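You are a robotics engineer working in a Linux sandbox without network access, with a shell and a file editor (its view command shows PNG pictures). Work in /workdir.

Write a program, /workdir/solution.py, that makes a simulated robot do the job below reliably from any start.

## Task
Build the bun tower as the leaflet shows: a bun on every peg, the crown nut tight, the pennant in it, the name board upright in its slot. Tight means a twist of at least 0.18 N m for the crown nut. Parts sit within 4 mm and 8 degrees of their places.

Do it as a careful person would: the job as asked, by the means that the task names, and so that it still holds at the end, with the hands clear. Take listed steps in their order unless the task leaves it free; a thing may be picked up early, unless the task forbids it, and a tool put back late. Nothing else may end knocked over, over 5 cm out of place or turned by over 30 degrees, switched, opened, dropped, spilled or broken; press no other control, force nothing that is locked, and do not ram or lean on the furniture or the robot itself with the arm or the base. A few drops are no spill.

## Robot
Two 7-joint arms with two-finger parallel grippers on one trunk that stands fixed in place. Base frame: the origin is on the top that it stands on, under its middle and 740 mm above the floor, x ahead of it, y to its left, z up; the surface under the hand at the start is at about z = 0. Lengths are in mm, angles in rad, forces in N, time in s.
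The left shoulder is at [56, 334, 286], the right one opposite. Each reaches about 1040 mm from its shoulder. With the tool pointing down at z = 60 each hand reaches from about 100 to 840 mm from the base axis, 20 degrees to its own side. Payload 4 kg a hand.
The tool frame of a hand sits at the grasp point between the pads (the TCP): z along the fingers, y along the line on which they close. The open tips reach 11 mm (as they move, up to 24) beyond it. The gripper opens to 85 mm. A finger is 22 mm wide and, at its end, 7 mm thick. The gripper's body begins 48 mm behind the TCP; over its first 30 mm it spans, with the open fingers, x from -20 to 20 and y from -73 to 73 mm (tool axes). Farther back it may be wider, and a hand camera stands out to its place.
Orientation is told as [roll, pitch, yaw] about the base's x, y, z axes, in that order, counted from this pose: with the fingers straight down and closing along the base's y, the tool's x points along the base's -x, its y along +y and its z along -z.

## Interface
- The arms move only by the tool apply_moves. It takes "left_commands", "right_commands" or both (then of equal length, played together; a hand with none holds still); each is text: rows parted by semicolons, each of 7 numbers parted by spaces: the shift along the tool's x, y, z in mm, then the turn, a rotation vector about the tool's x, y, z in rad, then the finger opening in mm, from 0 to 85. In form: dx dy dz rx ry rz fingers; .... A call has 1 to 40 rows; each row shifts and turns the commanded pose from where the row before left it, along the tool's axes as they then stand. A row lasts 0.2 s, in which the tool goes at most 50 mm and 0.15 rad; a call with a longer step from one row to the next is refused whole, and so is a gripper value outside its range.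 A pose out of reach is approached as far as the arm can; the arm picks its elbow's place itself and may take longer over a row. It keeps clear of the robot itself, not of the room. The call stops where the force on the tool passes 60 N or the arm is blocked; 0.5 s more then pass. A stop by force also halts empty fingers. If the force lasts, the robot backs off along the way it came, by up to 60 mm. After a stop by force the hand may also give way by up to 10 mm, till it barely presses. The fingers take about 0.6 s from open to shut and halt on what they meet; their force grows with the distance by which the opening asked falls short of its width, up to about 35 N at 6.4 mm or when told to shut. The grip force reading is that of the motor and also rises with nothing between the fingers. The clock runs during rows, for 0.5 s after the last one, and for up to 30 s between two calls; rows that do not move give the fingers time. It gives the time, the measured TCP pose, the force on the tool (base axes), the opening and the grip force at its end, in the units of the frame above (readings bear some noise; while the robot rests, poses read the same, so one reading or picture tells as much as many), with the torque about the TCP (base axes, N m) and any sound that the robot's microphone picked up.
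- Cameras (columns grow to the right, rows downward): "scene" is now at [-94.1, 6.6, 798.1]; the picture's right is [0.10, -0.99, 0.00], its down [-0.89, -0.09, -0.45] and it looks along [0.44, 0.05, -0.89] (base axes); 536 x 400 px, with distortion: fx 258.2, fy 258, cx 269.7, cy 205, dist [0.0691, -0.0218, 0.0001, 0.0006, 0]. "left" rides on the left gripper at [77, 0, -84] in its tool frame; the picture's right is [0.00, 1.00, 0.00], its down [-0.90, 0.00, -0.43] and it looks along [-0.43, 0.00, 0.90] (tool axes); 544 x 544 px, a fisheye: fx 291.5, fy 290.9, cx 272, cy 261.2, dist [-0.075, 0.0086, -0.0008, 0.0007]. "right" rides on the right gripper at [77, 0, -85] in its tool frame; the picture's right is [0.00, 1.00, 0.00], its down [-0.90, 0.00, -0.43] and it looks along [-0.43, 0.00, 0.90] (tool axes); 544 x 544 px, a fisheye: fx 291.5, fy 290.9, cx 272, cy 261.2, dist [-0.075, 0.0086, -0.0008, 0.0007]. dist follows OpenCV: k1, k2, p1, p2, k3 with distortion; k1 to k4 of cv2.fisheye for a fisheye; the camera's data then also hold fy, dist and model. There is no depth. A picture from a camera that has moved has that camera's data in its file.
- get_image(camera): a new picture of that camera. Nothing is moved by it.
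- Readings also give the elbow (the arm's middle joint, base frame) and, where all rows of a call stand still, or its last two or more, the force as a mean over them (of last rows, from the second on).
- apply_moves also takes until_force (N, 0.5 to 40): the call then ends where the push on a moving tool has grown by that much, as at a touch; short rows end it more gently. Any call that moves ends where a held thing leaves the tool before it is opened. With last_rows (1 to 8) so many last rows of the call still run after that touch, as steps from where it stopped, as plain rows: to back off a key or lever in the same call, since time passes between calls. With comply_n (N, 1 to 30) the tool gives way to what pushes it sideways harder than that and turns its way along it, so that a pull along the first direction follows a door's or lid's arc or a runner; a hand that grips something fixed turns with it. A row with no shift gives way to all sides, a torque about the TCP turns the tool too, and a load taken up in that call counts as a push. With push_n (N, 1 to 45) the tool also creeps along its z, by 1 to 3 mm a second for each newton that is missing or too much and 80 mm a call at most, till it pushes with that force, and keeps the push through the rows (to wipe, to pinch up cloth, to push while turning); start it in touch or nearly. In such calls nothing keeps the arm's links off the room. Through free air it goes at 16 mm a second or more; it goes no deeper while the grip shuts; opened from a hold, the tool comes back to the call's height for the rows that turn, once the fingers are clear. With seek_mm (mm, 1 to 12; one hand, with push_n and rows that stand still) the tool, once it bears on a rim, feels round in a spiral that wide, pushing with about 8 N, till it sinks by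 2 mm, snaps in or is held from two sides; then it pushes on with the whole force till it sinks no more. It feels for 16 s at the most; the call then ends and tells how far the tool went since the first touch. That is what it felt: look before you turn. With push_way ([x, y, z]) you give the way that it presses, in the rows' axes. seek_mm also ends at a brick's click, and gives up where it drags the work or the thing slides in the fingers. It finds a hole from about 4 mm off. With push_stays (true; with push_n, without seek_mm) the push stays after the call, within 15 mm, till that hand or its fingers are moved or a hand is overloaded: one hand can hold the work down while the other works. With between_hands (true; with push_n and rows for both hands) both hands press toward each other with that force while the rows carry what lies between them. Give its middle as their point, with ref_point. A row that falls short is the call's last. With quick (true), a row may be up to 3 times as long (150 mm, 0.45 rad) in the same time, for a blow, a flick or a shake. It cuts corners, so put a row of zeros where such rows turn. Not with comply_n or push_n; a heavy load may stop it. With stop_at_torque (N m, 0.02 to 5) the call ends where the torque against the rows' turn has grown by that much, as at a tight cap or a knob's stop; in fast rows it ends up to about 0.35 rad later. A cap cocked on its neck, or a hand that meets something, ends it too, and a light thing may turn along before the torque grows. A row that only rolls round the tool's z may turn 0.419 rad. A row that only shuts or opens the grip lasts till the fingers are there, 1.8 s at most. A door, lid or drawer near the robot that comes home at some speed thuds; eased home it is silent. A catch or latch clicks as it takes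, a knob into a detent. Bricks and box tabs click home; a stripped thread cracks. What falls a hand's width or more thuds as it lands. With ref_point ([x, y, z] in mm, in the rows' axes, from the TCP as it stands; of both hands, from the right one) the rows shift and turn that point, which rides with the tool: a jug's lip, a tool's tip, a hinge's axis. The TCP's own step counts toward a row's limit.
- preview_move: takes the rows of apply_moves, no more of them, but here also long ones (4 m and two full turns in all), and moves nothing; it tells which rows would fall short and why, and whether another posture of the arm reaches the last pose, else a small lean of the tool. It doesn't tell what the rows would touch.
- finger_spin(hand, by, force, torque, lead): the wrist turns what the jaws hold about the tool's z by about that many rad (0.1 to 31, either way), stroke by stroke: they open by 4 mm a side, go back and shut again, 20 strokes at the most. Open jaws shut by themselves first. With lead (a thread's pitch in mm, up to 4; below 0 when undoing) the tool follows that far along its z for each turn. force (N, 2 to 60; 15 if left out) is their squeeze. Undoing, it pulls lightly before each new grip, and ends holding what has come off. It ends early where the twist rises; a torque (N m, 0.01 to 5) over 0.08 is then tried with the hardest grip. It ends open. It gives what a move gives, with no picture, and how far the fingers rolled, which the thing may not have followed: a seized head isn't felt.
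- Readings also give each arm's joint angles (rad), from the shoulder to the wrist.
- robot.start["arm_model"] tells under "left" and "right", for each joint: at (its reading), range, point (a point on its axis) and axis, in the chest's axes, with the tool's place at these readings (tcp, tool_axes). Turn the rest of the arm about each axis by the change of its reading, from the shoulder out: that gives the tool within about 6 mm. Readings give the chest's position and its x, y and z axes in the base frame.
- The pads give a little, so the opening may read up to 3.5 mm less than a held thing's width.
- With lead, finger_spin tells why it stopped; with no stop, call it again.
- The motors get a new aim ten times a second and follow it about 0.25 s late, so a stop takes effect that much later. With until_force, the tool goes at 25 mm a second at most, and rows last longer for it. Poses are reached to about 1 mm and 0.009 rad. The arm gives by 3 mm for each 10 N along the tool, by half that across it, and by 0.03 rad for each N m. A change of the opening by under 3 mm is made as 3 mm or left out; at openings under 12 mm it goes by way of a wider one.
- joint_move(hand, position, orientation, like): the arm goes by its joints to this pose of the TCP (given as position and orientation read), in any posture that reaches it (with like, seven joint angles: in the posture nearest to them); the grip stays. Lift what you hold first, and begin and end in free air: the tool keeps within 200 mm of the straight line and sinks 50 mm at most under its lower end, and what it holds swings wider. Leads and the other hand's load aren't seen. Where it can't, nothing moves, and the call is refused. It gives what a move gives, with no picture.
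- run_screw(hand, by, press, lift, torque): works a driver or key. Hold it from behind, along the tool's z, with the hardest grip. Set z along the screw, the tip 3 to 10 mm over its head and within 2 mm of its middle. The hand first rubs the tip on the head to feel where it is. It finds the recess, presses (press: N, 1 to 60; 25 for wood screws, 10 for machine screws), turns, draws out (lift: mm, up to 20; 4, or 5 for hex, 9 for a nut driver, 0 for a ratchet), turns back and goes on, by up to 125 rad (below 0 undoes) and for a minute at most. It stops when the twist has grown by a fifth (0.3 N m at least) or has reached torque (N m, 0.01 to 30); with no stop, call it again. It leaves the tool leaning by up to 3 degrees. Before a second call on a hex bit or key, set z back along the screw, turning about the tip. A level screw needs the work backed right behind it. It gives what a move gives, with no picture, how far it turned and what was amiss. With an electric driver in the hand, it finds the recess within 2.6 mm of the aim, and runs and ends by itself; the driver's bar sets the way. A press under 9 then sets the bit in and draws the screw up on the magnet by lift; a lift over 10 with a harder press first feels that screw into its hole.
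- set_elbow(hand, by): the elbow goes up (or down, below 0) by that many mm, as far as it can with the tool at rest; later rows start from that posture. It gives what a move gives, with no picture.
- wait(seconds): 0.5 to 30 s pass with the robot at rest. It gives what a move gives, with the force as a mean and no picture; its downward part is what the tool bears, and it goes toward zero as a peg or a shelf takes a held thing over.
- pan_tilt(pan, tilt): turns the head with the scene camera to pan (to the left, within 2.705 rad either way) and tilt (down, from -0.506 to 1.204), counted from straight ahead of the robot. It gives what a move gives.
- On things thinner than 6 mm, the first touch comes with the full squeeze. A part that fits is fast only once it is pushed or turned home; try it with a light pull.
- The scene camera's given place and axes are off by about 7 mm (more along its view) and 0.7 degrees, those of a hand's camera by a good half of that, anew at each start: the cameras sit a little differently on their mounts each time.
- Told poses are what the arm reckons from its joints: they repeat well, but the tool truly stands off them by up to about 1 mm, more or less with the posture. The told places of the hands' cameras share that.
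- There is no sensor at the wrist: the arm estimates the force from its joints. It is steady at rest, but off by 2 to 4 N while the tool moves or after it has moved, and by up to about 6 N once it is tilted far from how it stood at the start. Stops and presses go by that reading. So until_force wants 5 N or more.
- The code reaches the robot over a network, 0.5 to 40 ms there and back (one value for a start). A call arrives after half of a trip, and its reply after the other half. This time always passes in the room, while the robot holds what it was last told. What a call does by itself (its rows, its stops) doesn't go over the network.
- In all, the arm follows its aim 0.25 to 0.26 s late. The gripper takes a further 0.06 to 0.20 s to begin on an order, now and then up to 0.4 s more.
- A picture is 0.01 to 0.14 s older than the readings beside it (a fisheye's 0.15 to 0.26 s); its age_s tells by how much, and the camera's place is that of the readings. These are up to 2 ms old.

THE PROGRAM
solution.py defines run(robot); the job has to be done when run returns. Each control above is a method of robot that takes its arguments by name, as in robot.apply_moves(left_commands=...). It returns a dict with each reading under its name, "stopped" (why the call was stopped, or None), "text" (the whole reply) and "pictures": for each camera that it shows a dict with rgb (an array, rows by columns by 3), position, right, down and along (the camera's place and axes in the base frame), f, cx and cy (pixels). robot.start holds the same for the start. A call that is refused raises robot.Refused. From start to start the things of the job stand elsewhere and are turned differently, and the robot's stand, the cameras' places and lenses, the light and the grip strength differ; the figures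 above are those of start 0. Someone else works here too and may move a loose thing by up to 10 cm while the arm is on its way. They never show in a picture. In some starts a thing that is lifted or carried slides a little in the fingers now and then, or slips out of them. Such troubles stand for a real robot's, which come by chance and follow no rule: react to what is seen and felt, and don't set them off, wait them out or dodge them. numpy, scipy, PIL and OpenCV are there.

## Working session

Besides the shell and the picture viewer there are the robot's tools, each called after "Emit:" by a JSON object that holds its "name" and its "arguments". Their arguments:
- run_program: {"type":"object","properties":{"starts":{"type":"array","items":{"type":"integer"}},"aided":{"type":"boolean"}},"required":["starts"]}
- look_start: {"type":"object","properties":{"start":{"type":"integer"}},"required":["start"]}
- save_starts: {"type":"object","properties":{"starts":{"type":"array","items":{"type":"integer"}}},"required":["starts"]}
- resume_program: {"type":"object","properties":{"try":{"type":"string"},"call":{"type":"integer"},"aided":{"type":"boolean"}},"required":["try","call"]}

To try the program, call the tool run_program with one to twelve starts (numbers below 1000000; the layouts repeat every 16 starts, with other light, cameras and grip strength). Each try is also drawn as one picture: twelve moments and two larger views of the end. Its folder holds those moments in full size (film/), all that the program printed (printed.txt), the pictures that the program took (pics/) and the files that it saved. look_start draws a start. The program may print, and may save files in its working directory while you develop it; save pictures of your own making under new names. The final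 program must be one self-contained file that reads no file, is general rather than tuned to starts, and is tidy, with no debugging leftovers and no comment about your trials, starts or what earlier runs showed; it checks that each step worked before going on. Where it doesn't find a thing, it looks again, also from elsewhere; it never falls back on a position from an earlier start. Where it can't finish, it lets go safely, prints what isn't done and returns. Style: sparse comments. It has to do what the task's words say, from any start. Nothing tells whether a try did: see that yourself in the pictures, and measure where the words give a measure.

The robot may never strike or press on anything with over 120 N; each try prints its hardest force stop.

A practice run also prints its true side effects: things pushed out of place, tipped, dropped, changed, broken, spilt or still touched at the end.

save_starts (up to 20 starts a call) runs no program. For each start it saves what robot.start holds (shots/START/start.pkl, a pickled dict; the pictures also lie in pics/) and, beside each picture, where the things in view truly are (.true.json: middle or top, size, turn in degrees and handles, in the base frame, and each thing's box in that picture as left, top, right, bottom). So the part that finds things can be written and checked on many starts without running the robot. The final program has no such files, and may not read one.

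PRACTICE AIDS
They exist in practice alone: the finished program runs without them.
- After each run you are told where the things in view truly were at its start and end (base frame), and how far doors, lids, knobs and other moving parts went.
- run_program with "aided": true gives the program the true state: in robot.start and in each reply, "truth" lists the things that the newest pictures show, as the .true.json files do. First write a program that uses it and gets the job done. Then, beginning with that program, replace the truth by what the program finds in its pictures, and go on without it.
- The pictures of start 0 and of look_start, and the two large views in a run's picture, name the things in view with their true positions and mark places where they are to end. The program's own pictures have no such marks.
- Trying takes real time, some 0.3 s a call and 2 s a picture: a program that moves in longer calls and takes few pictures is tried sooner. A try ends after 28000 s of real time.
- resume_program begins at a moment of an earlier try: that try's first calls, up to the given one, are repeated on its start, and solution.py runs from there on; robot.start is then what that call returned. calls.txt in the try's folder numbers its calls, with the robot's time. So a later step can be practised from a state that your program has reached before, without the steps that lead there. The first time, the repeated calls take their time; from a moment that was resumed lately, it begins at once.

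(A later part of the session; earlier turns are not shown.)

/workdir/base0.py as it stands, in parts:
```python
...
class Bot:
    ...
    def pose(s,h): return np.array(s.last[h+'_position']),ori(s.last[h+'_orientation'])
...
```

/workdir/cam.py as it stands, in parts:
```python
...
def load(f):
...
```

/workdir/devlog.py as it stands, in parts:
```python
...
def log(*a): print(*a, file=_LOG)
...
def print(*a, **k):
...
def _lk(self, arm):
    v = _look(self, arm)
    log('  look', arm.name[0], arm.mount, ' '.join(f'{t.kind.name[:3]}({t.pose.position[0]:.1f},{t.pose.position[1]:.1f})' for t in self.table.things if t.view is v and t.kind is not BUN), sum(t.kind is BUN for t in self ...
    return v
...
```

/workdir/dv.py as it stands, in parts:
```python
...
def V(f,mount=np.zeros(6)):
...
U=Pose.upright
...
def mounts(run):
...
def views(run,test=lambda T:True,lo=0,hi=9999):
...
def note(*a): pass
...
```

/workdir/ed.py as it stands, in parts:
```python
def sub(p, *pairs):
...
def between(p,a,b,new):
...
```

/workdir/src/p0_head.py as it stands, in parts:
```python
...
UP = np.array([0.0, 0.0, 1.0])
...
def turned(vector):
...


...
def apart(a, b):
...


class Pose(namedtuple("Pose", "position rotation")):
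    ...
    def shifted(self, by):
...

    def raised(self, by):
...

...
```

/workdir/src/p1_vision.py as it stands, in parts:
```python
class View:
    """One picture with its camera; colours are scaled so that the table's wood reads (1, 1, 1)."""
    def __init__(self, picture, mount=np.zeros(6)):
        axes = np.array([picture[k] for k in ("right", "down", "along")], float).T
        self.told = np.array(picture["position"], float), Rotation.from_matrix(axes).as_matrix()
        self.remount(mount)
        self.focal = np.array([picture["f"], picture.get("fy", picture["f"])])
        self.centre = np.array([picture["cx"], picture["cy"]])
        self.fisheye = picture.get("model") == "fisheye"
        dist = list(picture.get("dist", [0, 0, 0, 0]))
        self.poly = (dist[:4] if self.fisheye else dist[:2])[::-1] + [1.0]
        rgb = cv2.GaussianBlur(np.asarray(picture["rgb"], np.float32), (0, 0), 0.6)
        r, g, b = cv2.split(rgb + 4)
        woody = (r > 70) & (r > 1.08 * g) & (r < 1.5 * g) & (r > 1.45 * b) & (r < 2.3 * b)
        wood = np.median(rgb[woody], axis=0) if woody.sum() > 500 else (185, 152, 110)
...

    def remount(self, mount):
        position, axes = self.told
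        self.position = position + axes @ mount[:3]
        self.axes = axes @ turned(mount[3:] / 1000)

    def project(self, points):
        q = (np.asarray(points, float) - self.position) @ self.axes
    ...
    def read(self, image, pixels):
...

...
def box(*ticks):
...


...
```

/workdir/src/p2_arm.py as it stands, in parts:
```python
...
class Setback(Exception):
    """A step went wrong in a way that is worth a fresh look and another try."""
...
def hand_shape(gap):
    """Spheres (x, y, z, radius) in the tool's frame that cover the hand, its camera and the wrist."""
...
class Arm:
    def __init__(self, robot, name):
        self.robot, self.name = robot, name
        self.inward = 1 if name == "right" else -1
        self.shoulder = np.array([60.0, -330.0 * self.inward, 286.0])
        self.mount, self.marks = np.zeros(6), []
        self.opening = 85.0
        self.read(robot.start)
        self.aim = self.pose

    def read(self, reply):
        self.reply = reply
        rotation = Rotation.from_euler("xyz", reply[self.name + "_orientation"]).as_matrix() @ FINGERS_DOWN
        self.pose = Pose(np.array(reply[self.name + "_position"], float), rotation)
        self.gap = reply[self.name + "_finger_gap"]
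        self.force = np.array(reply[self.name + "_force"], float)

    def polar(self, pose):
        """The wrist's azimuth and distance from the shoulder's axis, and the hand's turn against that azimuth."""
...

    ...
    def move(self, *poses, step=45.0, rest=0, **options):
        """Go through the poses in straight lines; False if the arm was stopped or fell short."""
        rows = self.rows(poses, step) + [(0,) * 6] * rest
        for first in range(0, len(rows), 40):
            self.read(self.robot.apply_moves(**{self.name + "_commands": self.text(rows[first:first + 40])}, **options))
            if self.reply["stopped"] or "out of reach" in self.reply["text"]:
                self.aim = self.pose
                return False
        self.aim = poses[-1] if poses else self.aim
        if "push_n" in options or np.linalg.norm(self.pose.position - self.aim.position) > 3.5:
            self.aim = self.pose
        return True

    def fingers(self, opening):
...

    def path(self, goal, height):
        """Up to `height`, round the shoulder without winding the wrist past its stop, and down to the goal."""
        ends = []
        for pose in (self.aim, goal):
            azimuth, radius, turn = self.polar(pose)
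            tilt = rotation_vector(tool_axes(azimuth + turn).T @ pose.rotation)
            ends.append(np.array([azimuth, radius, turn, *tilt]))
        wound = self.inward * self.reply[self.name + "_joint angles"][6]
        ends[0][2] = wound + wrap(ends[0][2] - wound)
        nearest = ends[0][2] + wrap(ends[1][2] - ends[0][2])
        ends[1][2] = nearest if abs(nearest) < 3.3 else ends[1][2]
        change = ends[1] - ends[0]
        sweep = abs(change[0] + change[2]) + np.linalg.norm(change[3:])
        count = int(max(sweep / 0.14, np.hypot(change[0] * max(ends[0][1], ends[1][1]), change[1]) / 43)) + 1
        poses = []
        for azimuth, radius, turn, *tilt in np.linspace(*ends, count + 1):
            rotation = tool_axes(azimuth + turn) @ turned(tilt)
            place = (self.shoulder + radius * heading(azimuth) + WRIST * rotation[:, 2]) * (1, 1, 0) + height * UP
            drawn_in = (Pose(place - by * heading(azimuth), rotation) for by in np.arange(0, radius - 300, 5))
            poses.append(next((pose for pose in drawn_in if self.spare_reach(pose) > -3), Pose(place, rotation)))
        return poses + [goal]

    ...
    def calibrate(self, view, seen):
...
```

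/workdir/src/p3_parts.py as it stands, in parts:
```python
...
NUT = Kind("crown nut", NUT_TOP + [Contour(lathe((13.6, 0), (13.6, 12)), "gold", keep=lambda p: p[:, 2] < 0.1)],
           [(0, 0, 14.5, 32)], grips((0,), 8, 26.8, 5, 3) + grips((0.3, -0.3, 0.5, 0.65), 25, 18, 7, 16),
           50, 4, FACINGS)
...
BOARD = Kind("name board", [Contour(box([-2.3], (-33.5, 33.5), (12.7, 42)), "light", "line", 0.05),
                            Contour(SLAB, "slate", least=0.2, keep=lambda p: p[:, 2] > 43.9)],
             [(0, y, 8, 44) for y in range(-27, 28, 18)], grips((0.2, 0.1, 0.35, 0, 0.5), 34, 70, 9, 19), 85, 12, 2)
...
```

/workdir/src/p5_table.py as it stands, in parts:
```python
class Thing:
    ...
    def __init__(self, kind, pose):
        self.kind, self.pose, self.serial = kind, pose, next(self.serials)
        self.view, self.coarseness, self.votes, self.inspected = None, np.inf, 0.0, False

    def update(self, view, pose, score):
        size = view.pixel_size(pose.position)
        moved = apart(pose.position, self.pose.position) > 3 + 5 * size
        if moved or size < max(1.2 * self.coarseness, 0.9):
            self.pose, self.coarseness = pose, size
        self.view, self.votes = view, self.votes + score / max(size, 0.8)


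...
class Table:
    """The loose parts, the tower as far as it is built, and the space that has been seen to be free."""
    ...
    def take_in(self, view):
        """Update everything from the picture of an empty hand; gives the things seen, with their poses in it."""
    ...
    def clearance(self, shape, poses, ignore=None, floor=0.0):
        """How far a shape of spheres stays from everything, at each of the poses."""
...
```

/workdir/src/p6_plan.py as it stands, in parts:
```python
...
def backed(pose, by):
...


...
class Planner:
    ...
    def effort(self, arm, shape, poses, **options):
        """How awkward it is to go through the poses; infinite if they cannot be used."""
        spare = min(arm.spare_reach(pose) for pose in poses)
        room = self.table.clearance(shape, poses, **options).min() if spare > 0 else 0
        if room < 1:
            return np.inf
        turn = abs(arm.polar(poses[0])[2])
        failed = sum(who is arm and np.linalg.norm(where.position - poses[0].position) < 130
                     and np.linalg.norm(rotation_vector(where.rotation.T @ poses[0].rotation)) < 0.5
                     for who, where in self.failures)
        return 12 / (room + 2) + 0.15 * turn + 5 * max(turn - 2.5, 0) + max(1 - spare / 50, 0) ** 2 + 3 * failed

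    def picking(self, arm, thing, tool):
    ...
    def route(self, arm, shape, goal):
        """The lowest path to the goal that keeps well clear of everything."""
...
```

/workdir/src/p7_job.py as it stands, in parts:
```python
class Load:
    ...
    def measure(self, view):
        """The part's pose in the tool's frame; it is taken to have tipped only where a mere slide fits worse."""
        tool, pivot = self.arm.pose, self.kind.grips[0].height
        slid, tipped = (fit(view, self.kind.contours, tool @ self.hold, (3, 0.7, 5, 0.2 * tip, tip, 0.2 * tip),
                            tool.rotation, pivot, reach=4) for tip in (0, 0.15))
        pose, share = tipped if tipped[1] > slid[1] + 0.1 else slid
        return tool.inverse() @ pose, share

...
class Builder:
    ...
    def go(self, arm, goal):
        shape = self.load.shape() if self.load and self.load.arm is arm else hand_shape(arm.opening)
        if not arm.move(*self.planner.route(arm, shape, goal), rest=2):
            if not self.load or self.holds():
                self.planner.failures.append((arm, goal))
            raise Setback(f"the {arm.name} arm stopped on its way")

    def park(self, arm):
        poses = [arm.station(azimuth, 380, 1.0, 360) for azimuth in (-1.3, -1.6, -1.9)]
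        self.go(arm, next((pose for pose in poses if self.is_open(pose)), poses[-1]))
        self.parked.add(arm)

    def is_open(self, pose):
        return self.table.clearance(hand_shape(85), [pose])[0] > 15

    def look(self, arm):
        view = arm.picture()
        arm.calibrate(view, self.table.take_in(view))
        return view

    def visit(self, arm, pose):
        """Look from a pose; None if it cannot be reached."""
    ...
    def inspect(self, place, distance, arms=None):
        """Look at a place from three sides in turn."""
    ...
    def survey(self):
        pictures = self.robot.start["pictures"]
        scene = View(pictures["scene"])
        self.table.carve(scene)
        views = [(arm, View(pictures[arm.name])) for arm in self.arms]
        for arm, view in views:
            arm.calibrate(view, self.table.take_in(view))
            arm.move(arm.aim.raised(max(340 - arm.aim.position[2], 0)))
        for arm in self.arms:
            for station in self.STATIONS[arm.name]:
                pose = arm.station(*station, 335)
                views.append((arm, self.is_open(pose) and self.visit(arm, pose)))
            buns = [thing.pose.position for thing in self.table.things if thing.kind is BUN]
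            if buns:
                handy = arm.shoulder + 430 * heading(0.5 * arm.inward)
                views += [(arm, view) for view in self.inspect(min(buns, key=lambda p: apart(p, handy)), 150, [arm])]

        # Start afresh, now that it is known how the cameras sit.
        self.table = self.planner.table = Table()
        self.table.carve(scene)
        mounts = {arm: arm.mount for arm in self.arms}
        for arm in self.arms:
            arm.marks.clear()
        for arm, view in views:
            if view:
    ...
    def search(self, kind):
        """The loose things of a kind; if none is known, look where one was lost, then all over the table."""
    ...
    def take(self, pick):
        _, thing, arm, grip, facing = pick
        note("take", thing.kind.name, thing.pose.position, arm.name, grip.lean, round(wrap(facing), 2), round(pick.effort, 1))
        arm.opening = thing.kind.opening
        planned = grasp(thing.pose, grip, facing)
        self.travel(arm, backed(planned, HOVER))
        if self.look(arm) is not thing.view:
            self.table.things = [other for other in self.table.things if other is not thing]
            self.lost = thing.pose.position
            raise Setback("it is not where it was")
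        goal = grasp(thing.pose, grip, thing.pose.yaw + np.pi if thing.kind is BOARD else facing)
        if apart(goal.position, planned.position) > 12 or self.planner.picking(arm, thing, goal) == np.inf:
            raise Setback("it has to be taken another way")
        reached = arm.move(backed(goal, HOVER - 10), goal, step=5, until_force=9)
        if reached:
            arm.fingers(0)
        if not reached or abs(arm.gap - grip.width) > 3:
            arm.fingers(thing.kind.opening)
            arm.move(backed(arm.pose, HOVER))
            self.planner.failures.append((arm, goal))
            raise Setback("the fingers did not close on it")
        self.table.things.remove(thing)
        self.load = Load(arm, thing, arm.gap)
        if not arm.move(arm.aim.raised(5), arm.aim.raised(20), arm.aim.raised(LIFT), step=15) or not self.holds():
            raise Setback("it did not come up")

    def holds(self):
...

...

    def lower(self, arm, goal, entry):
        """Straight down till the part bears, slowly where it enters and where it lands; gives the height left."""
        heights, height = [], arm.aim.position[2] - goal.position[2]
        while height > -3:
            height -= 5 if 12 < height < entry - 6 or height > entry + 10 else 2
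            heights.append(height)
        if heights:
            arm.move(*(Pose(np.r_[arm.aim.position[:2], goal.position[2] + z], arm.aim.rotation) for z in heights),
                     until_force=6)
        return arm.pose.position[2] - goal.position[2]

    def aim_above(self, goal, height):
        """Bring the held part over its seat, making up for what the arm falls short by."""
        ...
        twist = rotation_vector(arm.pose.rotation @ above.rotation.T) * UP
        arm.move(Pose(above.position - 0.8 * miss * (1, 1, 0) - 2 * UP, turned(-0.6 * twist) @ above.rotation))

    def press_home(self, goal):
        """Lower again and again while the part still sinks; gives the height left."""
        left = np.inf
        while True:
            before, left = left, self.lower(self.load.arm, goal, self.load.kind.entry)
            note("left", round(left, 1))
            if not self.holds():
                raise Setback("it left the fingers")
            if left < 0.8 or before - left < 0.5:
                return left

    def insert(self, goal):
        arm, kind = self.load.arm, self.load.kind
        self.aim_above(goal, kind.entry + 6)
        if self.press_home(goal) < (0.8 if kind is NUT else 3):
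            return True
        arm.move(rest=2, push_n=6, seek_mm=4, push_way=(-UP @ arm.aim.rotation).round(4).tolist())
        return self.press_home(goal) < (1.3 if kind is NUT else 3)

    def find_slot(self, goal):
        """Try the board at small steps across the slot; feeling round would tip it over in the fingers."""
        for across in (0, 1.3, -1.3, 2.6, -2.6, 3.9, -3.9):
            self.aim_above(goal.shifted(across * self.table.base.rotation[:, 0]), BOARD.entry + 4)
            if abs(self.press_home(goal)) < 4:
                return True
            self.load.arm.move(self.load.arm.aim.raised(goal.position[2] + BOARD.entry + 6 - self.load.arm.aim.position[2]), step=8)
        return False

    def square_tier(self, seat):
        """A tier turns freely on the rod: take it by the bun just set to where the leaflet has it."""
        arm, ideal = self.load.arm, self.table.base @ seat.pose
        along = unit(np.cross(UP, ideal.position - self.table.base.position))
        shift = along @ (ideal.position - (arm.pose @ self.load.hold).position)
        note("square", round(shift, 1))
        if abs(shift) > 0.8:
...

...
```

```bash
cd /workdir && python3 - <<'E'
import re,glob,numpy as np
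np.set_printoptions(precision=1,suppress=True)
for f in sorted(glob.glob('runs/01[69]_start*/log.txt')):
    L=open(f).read().split('\n')
    for i,l in enumerate(L):
        if 'SEEK' in l and 'first touch' in l:
            j=max(k for k in range(i) if L[k].startswith('install'))
            if 'bun' not in L[j]: continue
            rows=[np.array(re.findall(r'-?\d+\.?\d*',x)[:13],float) for x in L[j:i] if x.startswith('  ')]
            t=[k for k,x in enumerate([x for x in L[j:i] if x.startswith('  ')]) if 'TOUCH' in x]
            c=next(x for x in L[i:] if x.startswith('confirm'))
            print(f[5:17],L[j].split()[2],'dF',[(rows[k][10:12]-rows[t[0]-1][10:12]).round(1).tolist() for k in t],'went',re.search(r'touch: (\[[^\]]*\])',l)[1],c[8:25])
E
```

```text
016_start0/l 0 dF [[-0.8, 2.8], [-0.1, 1.3]] went [-0.5, 0.3, -7.3] [-0.4  0.3  0. ] 
016_start0/l 3 dF [[-0.9, 0.8], [-0.6, 0.4]] went [-1.8, 1.7, -9.6] [-2.3  2.   0. ] 
016_start15/ 0 dF [[0.0, -0.9], [0.8, -0.2], [0.6, -0.8]] went [-2.5, 1.6, -1.3] [-3.1  2.3  0. ] 
016_start3/l 3 dF [[-0.6, 1.4], [-1.2, 1.5]] went [-0.8, 2.1, -9.9] [-1.4  1.7  0. ] 
016_start3/l 4 dF [[-2.7, -1.2], [-3.0, -0.4]] went [-0.9, 0.2, -8.0] [-2.6 -0.3  0. ] 
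016_start9/l 0 dF [[-1.1, 3.4], [-2.2, 2.2]] went [-0.3, 0.2, -7.2] [ 0.1 -0.8  0. ] 
016_start9/l 1 dF [[0.5, 1.0], [-0.7, 2.4]] went [-0.1, 0.8, -7.6] [-0.8  0.5  0. ] 
019_start19/ 3 dF [[-1.9, 0.8], [-3.0, 0.9], [-1.9, 2.5]] went [-0.9, 0.7, -7.8] [-0.9  1.1  0. ] 
019_start20/ 3 dF [[-1.9, 2.2], [-1.7, 2.6]] went [-0.2, 0.4, -7.2] [-0.3  1.   0. ] 
019_start21/ 3 dF [[-0.1, 0.3], [0.0, 0.1]] went [0.0, 1.5, -8.7] [0.6 0.5 0. ] 0.9
019_start24/ 1 dF [[-2.0, 1.4], [-2.1, 1.1]] went [-1.4, 1.4, -8.2] [-0.5  0.1  0. ] 
019_start24/ 3 dF [[-1.3, 2.8], [-1.6, 3.6]] went [-0.6, 1.8, -9.0] [0.  1.2 0. ] 0.8
019_start24/ 4 dF [[-0.7, 1.6], [-1.4, 1.3]] went [-0.8, 1.2, -8.8] [-0.1  0.3  0. ] 
019_start27/ 1 dF [[-1.1, 0.6], [0.7, -0.8]] went [-6.3, 7.4, -1.4] [-0.3  0.6  0. ] 
019_start28/ 4 dF [[0.3, 0.0], [-0.3, -0.1]] went [-5.7, -2.6, -12.8] [1.3 0.8 0. ] 0.1
019_start30/ 0 dF [[0.5, -1.8], [-0.3, -2.1]] went [-1.0, -1.0, -8.8] [-0.4  0.1  0. ] 
```

```bash
cd /workdir && python3 - <<'E'
from ed import *
sub('p2_arm.py','''        if "push_n" in options or np.linalg.norm(self.pose.position - self.aim.position) > 3.5:
            self.aim = self.pose
        return True
''','''        drift = self.pose.position - self.aim.position
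        if "push_n" in options:
            self.aim = self.pose
        elif np.linalg.norm(drift) > 1.6:
            self.aim = self.aim.shifted(0.7 * drift)
        return True

    def raise_elbow(self):
        with contextlib.suppress(self.robot.Refused):
            self.read(self.robot.set_elbow(hand=self.name, by=300))
            self.aim = self.pose
            note("elbow", self.reply[self.name + "_joint angles"], self.reply["stopped"])
''','''        self.shoulder = np.array([60.0, -330.0 * self.inward, 286.0])
''','''        self.shoulder = np.array([60.0, -330.0 * self.inward, 286.0])
''','''        self.force = np.array(reply[self.name + "_force"], float)
''','''        self.force = np.array(reply[self.name + "_force"], float)
        self.joints = reply[self.name + "_joint angles"]
''','self.inward * self.reply[self.name + "_joint angles"][6]','self.inward * self.joints[6]')
sub('p1_vision.py','''        self.remount(mount)
''','''        position, axes = self.told
        self.position, self.axes = position + axes @ mount[:3], axes @ turned(mount[3:] / 1000)
        self.picture = picture
''','''    def remount(self, mount):
        position, axes = self.told
        self.position = position + axes @ mount[:3]
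        self.axes = axes @ turned(mount[3:] / 1000)

''','')
sub('p5_table.py','self.view, self.coarseness','self.picture, self.coarseness','self.view, self.votes = view,','self.picture, self.votes = view.picture,')
sub('p6_plan.py','''        return 12 / (room + 2) + 0.15 * turn + 5 * max(turn - 2.5, 0) + max(1 - spare / 50, 0) ** 2 + 3 * failed
''','''        crowding = max(1 - apart(backed(poses[0], 250).position, arm.shoulder * (1, -1, 1)) / 190, 0)
        strain = 0.15 * turn + 5 * max(turn - 2.5, 0) + max(1 - spare / 50, 0) ** 2
        return 12 / (room + 2) + strain + 10 * crowding + 3 * failed
''')
sub('p7_job.py','''        if not arm.move(*self.planner.route(arm, shape, goal), rest=2):
''','''        if abs(arm.joints[2]) > 1.1:
            arm.raise_elbow()
        if not arm.move(*self.planner.route(arm, shape, goal), rest=2):
''','''        self.go(arm, next((pose for pose in poses if self.is_open(pose)), poses[-1]))
        self.parked.add(arm)
''','''        try:
            self.go(arm, next((pose for pose in poses if self.is_open(pose)), poses[-1]))
        except Setback:
            if arm.polar(arm.pose)[0] * arm.inward > -0.6:
                raise
        self.parked.add(arm)
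''','''        views = [(arm, View(pictures[arm.name])) for arm in self.arms]
        for arm, view in views:
            arm.calibrate(view, self.table.take_in(view))
''','''        taken = [(arm, pictures[arm.name]) for arm in self.arms]
        for arm, picture in taken:
            self.study(arm, View(picture))
''','''                views.append((arm, self.is_open(pose) and self.visit(arm, pose)))
''','''                view = self.is_open(pose) and self.visit(arm, pose)
                taken += [(arm, view.picture)] if view else []
''','''                views += [(arm, view) for view in self.inspect(min(buns, key=lambda p: apart(p, handy)), 150, [arm])]
''','''                views = self.inspect(min(buns, key=lambda place: apart(place, handy)), 150, [arm])
                taken += [(arm, view.picture) for view in views]
''','''        for arm, view in views:
            if view:
                view.remount(mounts[arm])
                arm.calibrate(view, self.table.take_in(view))
''','''        for arm, picture in taken:
            self.study(arm, View(picture, mounts[arm]))
''','''    def look(self, arm):
        view = arm.picture()
        arm.calibrate(view, self.table.take_in(view))
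        return view
''','''    def study(self, arm, view):
        arm.calibrate(view, self.table.take_in(view))
        return view

    def look(self, arm):
        return self.study(arm, arm.picture())
''','self.look(arm) is not thing.view','self.look(arm).picture is not thing.picture',
'(3, 0.7, 5, 0.2 * tip, tip, 0.2 * tip)','(0, 0.7, 5, 0.2 * tip, tip, 0.2 * tip)',
'''    def lower(self, arm, goal, entry):''','''    def lower(self, arm, goal, entry, aside=(0, 0)):''',
'''            arm.move(*(Pose(np.r_[arm.aim.position[:2], goal.position[2] + z], arm.aim.rotation) for z in heights),
                     until_force=6)
''','''            place = arm.aim.position[:2] + aside
            arm.move(*(Pose(np.r_[place, goal.position[2] + z], arm.aim.rotation) for z in heights), until_force=6)
''','''        arm.move(Pose(above.position - 0.8 * miss''','''        arm.move(Pose(arm.aim.position - 0.8 * miss''')
between('p7_job.py','    def press_home','    def square_tier','''    def press_home(self, goal):
        """Lower again and again, giving way sideways, while the part still sinks; gives the height left."""
        arm, left = self.load.arm, np.inf
        at_rest = arm.force
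        while True:
            aside = np.clip(0.35 * (arm.force - at_rest)[:2], -1.2, 1.2)
            before, left = left, self.lower(arm, goal, self.load.kind.entry, aside)
            note("left", round(left, 1))
            if not self.holds():
                raise Setback("it left the fingers")
            if left < 0.8 or before - left < 0.5:
                return left

    def insert(self, goal):
        arm, kind = self.load.arm, self.load.kind
        self.aim_above(goal, kind.entry + 6)
        if self.press_home(goal) < (0.8 if kind is NUT else 3.5):
            return True
        arm.move(rest=2, push_n=6, seek_mm=4, push_way=(-UP @ arm.aim.rotation).round(4).tolist())
        return self.press_home(goal) < (1.3 if kind is NUT else 4.5)

    def find_slot(self, goal):
        """Try the board at small steps round the slot; feeling for it would tip the board in the fingers."""
        arm = self.load.arm
        steps = np.vstack([box(np.arange(-3, 4) * 1.2, [0], [0]), box((-1.8, -0.6, 0.6, 1.8), (-1.3, 1.3), [0])])
        for step in sorted(steps, key=np.linalg.norm):
            self.aim_above(goal.shifted(self.table.base.rotation @ step), BOARD.entry + 4)
            left = self.press_home(goal)
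            if abs(left) < 4.5:
                return True
            arm.move(arm.aim.raised(BOARD.entry + 6 - left), step=8)
        return False

''')
E
sed -i 's/t.view is v/t.picture is v.picture/' devlog.py
cat >> devlog.py <<'E'
_run = run
def run(robot):
    import resource
    _run(robot)
    log('mem', resource.getrusage(resource.RUSAGE_SELF).ru_maxrss // 1000, 'cpu', round(_time.process_time()))
E
./mk.sh; cat > t24.py <<'E'
from dv import *
import resource,time
m=lambda:resource.getrusage(resource.RUSAGE_SELF).ru_maxrss//1000
print(m()); T=Table(); t=time.time()
for n in range(4):
    v=V(f'shots/{n}/pics/000_right'); t1=time.time(); T.take_in(v); print(m(),round(t1-t,2),round(time.time()-t1,2)); t=time.time()
T.clearance(hand_shape(85),[U((300,0,200))]); print(m(),time.time()-t)
E
python3 t24.py
```

```text
1341 solution.py
125
229 0.18 0.8
239 0.13 0.67
239 0.13 0.79
239 0.13 0.71
239 0.05250954627990723
```

```bash
cd /workdir && ls && wc -l src/*.py && cat mk.sh && cat devlog.py
```

```text
ba.py
base0.py
cal0.pkl
cam.py
devlog.py
dv.py
ed.py
g.py
mk.sh
mont.py
pics
runs
shots
sm.py
solution.py
src
start0
t1.py
t10.py
t11.py
t12.py
t13.py
t14.py
t15.py
t16.py
t17.py
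t18.py
t19.py
t2.py
t20.py
t21.py
t22.py
t23.py
t24.py
t3.py
t4.py
t5.py
t6.py
t7.py
t8.py
t9.py
v
   70 src/p0_head.py
  177 src/p1_vision.py
  151 src/p2_arm.py
   70 src/p3_parts.py
  181 src/p4_find.py
  151 src/p5_table.py
  127 src/p6_plan.py
  381 src/p7_job.py
 1308 total
#!/bin/sh
cd /workdir; cat src/p*.py devlog.py > solution.py; python3 -m pyflakes solution.py 2>/dev/null | head; python3 -c "import ast;ast.parse(open('solution.py').read())"; wc -l solution.py


import time as _time
_LOG = open('log.txt', 'w', buffering=1)
np.set_printoptions(precision=1, suppress=True, linewidth=200)
def log(*a): print(*a, file=_LOG)
_move = Arm.move
def _logged(self, *poses, **k):
    ok = _move(self, *poses, **k)
    goal = poses[-1] if poses else self.aim
    std = ('position','orientation','force','moment','finger_gap','finger_force','joint angles','elbow','mean force')
    ex = [l for l in self.reply['text'].split('\n') if not l.startswith(tuple(a+'_'+b+':' for a in('left','right') for b in std)+('chest','head','t:','left joints','right joints','truth'))]
    e = np.array(self.reply[self.name+'_elbow'])
    log(f"  {self.reply['t']:.0f}", self.name[0], goal.position, 'err', self.pose.position-goal.position, (rotation_vector(self.pose.rotation@goal.rotation.T)*1000).round().astype(int),
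        'F', self.force, 'g', self.gap, 'q %.1f %.1f %.1f' % tuple(self.reply[self.name+'_joint angles'][i] for i in (2, 5, 6)), 'SEEK' if 'seek_mm' in k else '', ' | '.join(l.replace('the force on the tool changed by as much as was asked','TOUCH@').split('@')[0][:200] for l in ex))
    return ok
Arm.move = _logged
def note(*a): log(*[np.round(x,1) if isinstance(x,np.ndarray) else x for x in a])
def print(*a, **k):
    import builtins
    builtins.print(*a, **k)
    if not k: builtins.print('##', *a, file=_LOG)
_look = Builder.look
def _lk(self, arm):
    v = _look(self, arm)
    log('  look', arm.name[0], arm.mount, ' '.join(f'{t.kind.name[:3]}({t.pose.position[0]:.1f},{t.pose.position[1]:.1f})' for t in self.table.things if t.picture is v.picture and t.kind is not BUN), sum(t.kind is BUN for t in self.table.things))
    return v
Builder.look = _lk
_run = run
def run(robot):
    import resource
    _run(robot)
    log('mem', resource.getrusage(resource.RUSAGE_SELF).ru_maxrss // 1000, 'cpu', round(_time.process_time()))
```

```bash
cd /workdir && cat src/p0_head.py src/p1_vision.py
```

```text
"""Build the bun tower: buns and tiers in the leaflet's order, then crown nut, pennant and name board."""
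import contextlib
import itertools
from collections import namedtuple

import cv2
import numpy as np
from scipy import ndimage
from scipy.optimize import least_squares
from scipy.spatial.transform import Rotation

UP = np.array([0.0, 0.0, 1.0])


def unit(v):
    return v / (np.linalg.norm(v, axis=-1, keepdims=True) + 1e-12)


def wrap(angle, period=2 * np.pi):
    return (angle + period / 2) % period - period / 2


def turned(vector):
    return Rotation.from_rotvec(vector).as_matrix()


def heading(angle):
    return np.array([np.cos(angle), np.sin(angle), 0.0])


def bearing(v):
    return np.arctan2(v[..., 1], v[..., 0])


def apart(a, b):
    return np.hypot(a[..., 0] - b[..., 0], a[..., 1] - b[..., 1])


class Pose(namedtuple("Pose", "position rotation")):
    @staticmethod
    def upright(position, yaw=0.0):
        return Pose(np.array(position, float), turned(UP * yaw))

    @property
    def yaw(self):
        return bearing(self.rotation[:, 0])

    @property
    def tilt(self):
        return np.arccos(np.clip(self.rotation[2, 2], -1, 1))

    def carry(self, points):
        return np.asarray(points, float) @ self.rotation.T + self.position

    def __matmul__(self, other):
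        return Pose(self.carry(other.position), self.rotation @ other.rotation)

    def inverse(self):
        return Pose(-self.position @ self.rotation, self.rotation.T)

    def shifted(self, by):
        return Pose(self.position + by, self.rotation)

    def raised(self, by):
        return self.shifted(UP * by)

    def spun(self, angle):
        return Pose(self.position, self.rotation @ turned(UP * angle))


class View:
    """One picture with its camera; colours are scaled so that the table's wood reads (1, 1, 1)."""

    def __init__(self, picture, mount=np.zeros(6)):
        axes = np.array([picture[k] for k in ("right", "down", "along")], float).T
        self.told = np.array(picture["position"], float), Rotation.from_matrix(axes).as_matrix()
        position, axes = self.told
        self.position, self.axes = position + axes @ mount[:3], axes @ turned(mount[3:] / 1000)
        self.picture = picture
        self.focal = np.array([picture["f"], picture.get("fy", picture["f"])])
        self.centre = np.array([picture["cx"], picture["cy"]])
        self.fisheye = picture.get("model") == "fisheye"
        dist = list(picture.get("dist", [0, 0, 0, 0]))
        self.poly = (dist[:4] if self.fisheye else dist[:2])[::-1] + [1.0]
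        rgb = cv2.GaussianBlur(np.asarray(picture["rgb"], np.float32), (0, 0), 0.6)
        r, g, b = cv2.split(rgb + 4)
        woody = (r > 70) & (r > 1.08 * g) & (r < 1.5 * g) & (r > 1.45 * b) & (r < 2.3 * b)
        wood = np.median(rgb[woody], axis=0) if woody.sum() > 500 else (185, 152, 110)
        self.colour = rgb / np.float32(wood)
        r, g, b = cv2.split(self.colour)
        self.light = (r + g + b) / 3
        pairs = {"red": (r, g), "gold": (g, b), "green": (g, r), "white": (b, r), "pink": (np.minimum(r, b), g)}
        self.field = {name: 2 * (more - less) / (more + less + 0.2) for name, (more, less) in pairs.items()}
        self.field["light"] = np.log(self.light + 0.15)
        self.field["dark"] = -self.field["light"]
        u, v = np.log((r + 0.03) / (g + 0.03)), np.log((g + 0.03) / (b + 0.03))
        lit = self.light > 0.2
        tests = {"wood": (abs(u) < 0.12) & (u + v > -0.17) & (u + v < 0.35) & (self.light > 0.5),
                 "red": (u - 0.6 * v > 0.2) & (v > -0.5) & lit,
                 "gold": (v > 0.22) & (abs(u) < 0.4) & lit,
                 "brass": (v > 0.5) & (abs(u) < 0.5) & lit,
                 "green": (u < -0.27) & (v > -0.2) & lit,
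                 "white": (v < -0.06) & (u + v < -0.15) & (u > -0.3) & (self.light > 0.55),
                 "pink": (u > 0.4) & (v < -0.5) & lit,
                 "dark": self.light < 0.36}
        self.mask = {name: np.float32(test) for name, test in tests.items()}
        self.mask["bright"] = self.light
        unlettered = cv2.morphologyEx(self.light, cv2.MORPH_OPEN, np.ones((7, 7), np.uint8))
        grey = np.minimum(3.5 * self.field["white"], 1.1) * (self.light < 0.8)
        self.mask["slate"] = self.field["slate"] = np.maximum(-np.log(np.minimum(unlettered, 0.7) + 0.1), grey)
        self.mask["olive"] = np.float32((v > 0.25) & (u < 0.17) & (u > -0.3) & (unlettered < 0.33))
        glare = 4 * (self.light - ndimage.median_filter(self.light[::4, ::4], 25).repeat(4, 0).repeat(4, 1) - 0.15)
        self.field["shine"] = np.maximum(self.field["gold"], np.minimum(glare, 0.8))

    def project(self, points):
        q = (np.asarray(points, float) - self.position) @ self.axes
        side = np.hypot(q[..., 0], q[..., 1]) + 1e-9
        off = np.minimum(np.arctan2(side, q[..., 2]), 1.5 if self.fisheye else 1.1)
        t = off if self.fisheye else np.tan(off)
        return q[..., :2] * (t * np.polyval(self.poly, t * t) / side)[..., None] * self.focal + self.centre

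    def rays(self, pixels):
        x = (np.asarray(pixels, float) - self.centre) / self.focal
        t = d = np.hypot(x[..., 0], x[..., 1]) + 1e-9
        for _ in range(10):
            t = d / np.polyval(self.poly, t * t)
        off = t if self.fisheye else np.arctan(t)
        return np.concatenate([x * (np.sin(off) / d)[..., None], np.cos(off)[..., None]], -1) @ self.axes.T

    def hit(self, pixels, z):
        rays = self.rays(pixels)
        return self.position + rays * ((z - self.position[2]) / np.minimum(rays[..., 2], -1e-3))[..., None]

    def pixel_size(self, point):
        return np.linalg.norm(point - self.position) / self.focal[0]

    def read(self, image, pixels):
        pixels = np.asarray(pixels, np.float32)
        flat = pixels.reshape(-1, pixels.shape[-2] if pixels.ndim > 1 else 1, 2)
        values = cv2.remap(image, flat, None, cv2.INTER_LINEAR)
        return values.reshape(pixels.shape[:-1] + image.shape[2:])

    def at(self, image, points):
        return self.read(image, self.project(points))

    def share(self, name, points):
        return self.at(self.mask[name], points).mean(axis=-1)


def circle(radius, z, count=72):
    a = np.linspace(0, 2 * np.pi, count, endpoint=False)
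    return np.c_[radius * np.cos(a), radius * np.sin(a), np.full(count, float(z))]


def lathe(*profile):
    return np.vstack([circle(radius, z) for radius, z in profile])


def box(*ticks):
    return np.array(list(itertools.product(*ticks)), float)


def outline(view, points, pose):
    """Evenly spaced points on the silhouette of a convex body, and their outward normals in the picture."""
    world = pose.carry(points)
    sight = unit(world.mean(axis=0) - view.position)
    across = unit(np.cross(view.axes[:, 1], sight))
    q = (world - view.position) @ np.array([across, np.cross(sight, across), sight]).T
    hull = cv2.convexHull(np.float32(q[:, :2] / np.maximum(q[:, 2:], 1) * 1000), returnPoints=False)[:, 0]
    hull = np.append(hull, hull[0])
    run = np.r_[0, np.cumsum(np.linalg.norm(np.diff(view.project(world[hull]), axis=0), axis=1))]
    steps = np.linspace(0, run[-1], int(np.clip(run[-1] / 2.5, 24, 200)), endpoint=False)

    def along(shift):
        return np.stack([np.interp((steps + shift) % run[-1], run, points[hull, k]) for k in range(3)], 1)

    tangent = view.project(pose.carry(along(1.5))) - view.project(pose.carry(along(-1.5)))
    return along(0), unit(tangent[:, ::-1] * (1, -1))


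# kind "step": the field is higher inside the silhouette than outside; "line": it peaks on it
Contour = namedtuple("Contour", "points field kind least keep", defaults=("step", 0.1, None))


def find_edges(view, contour, pose, reach):
    points, normals = outline(view, contour.points, pose)
    if contour.keep:
        kept = contour.keep(points)
        points, normals = points[kept], normals[kept]
    if not len(points):
        return points, normals, np.zeros((0, 2)), np.zeros(0, bool)
    pixels = view.project(pose.carry(points))
    offsets = np.arange(-reach - 4, reach + 4.1, 0.5)
    probes = pixels[:, None] + normals[:, None] * offsets[:, None]
    profile = view.read(view.field[contour.field], probes)
    if contour.kind == "step":
        strength = -6.4 * ndimage.gaussian_filter1d(profile, 1.6, axis=1, order=1)
        change = ndimage.gaussian_filter1d(view.read(view.colour, probes), 1.4, axis=1, order=1)
        sharp = np.linalg.norm(change, axis=2) * (strength > 0)
    else:
        sharp = ndimage.gaussian_filter1d(profile, 1.2, axis=1)
        strength = sharp - np.maximum(np.roll(sharp, 5, axis=1), np.roll(sharp, -5, axis=1))
    if contour.kind == "step" and contour.field not in ("dark", "slate"):
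        strength *= ndimage.minimum_filter1d(view.read(view.light, probes), 9, axis=1) > 0.13
    best = np.argmax((strength * np.exp(-0.5 * (offsets / (1.2 * reach)) ** 2))[:, 7:-7], axis=1) + 7
    rows = np.arange(len(best))
    good = strength[rows, best] > contour.least
    for _ in range(3):
        best += np.argmax([sharp[rows, best + k] for k in (-1, 0, 1)], axis=0) - 1
    before, peak, after = (sharp[rows, best + k] for k in (-1, 0, 1))
    shift = offsets[best] + 0.25 * np.clip((before - after) / np.minimum(before - 2 * peak + after, -1e-6), -1, 1)
    return points, normals, pixels + normals * shift[:, None], good


def fit(view, contours, pose, slack=(20, 20, 0, 0, 0, 0), axes=np.eye(3), pivot=0.0, reach=6.0):
    """Pull a body's contours onto the picture; gives its pose and the share of the contours that match.

    slack: how far the body may shift along the axes, and turn about them at its height `pivot`."""
    slack = np.array(slack, float)
    free = np.flatnonzero(slack)

    def placed(x):
        move = np.zeros(6)
        move[free] = x[:-1] * slack[free]
        rotation = turned(axes @ move[3:]) @ pose.rotation
        return Pose(pose.position + axes @ move[:3] + pivot * (pose.rotation - rotation)[:, 2], rotation)

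    x = np.zeros(len(free) + 1)
    first = max(reach / view.pixel_size(pose.position), 2.0)
    for span in (first, max(first / 2, 2.0), max(first / 4, 2.0), 2.0):
        found = [find_edges(view, contour, placed(x), span) for contour in contours]
        points, normals, edges, good = (np.concatenate(part) for part in zip(*found))
        if good.sum() < 6:
            return pose, 0.0

        def misses(x):
            blur = 0.15 * x[-1]
            return ((view.project(placed(x).carry(points)) - edges) * normals).sum(axis=1) + blur

        miss = misses(x)
        slope = np.stack([(misses(x + 1e-3 * step) - miss) * 1e3 for step in np.eye(len(x))], 1)
        step = np.zeros(len(x))
        for scale in np.geomspace(span, max(span / 5, 0.7), 8):
            weight = good / (1 + ((miss + slope @ step) / scale) ** 2) ** 2
            step = -np.linalg.solve(slope.T * weight @ slope + np.eye(len(x)), slope.T * weight @ miss + x)
        x = x + step
    return placed(x), float(np.mean(good & (abs(misses(x)) < 1.0)))
```

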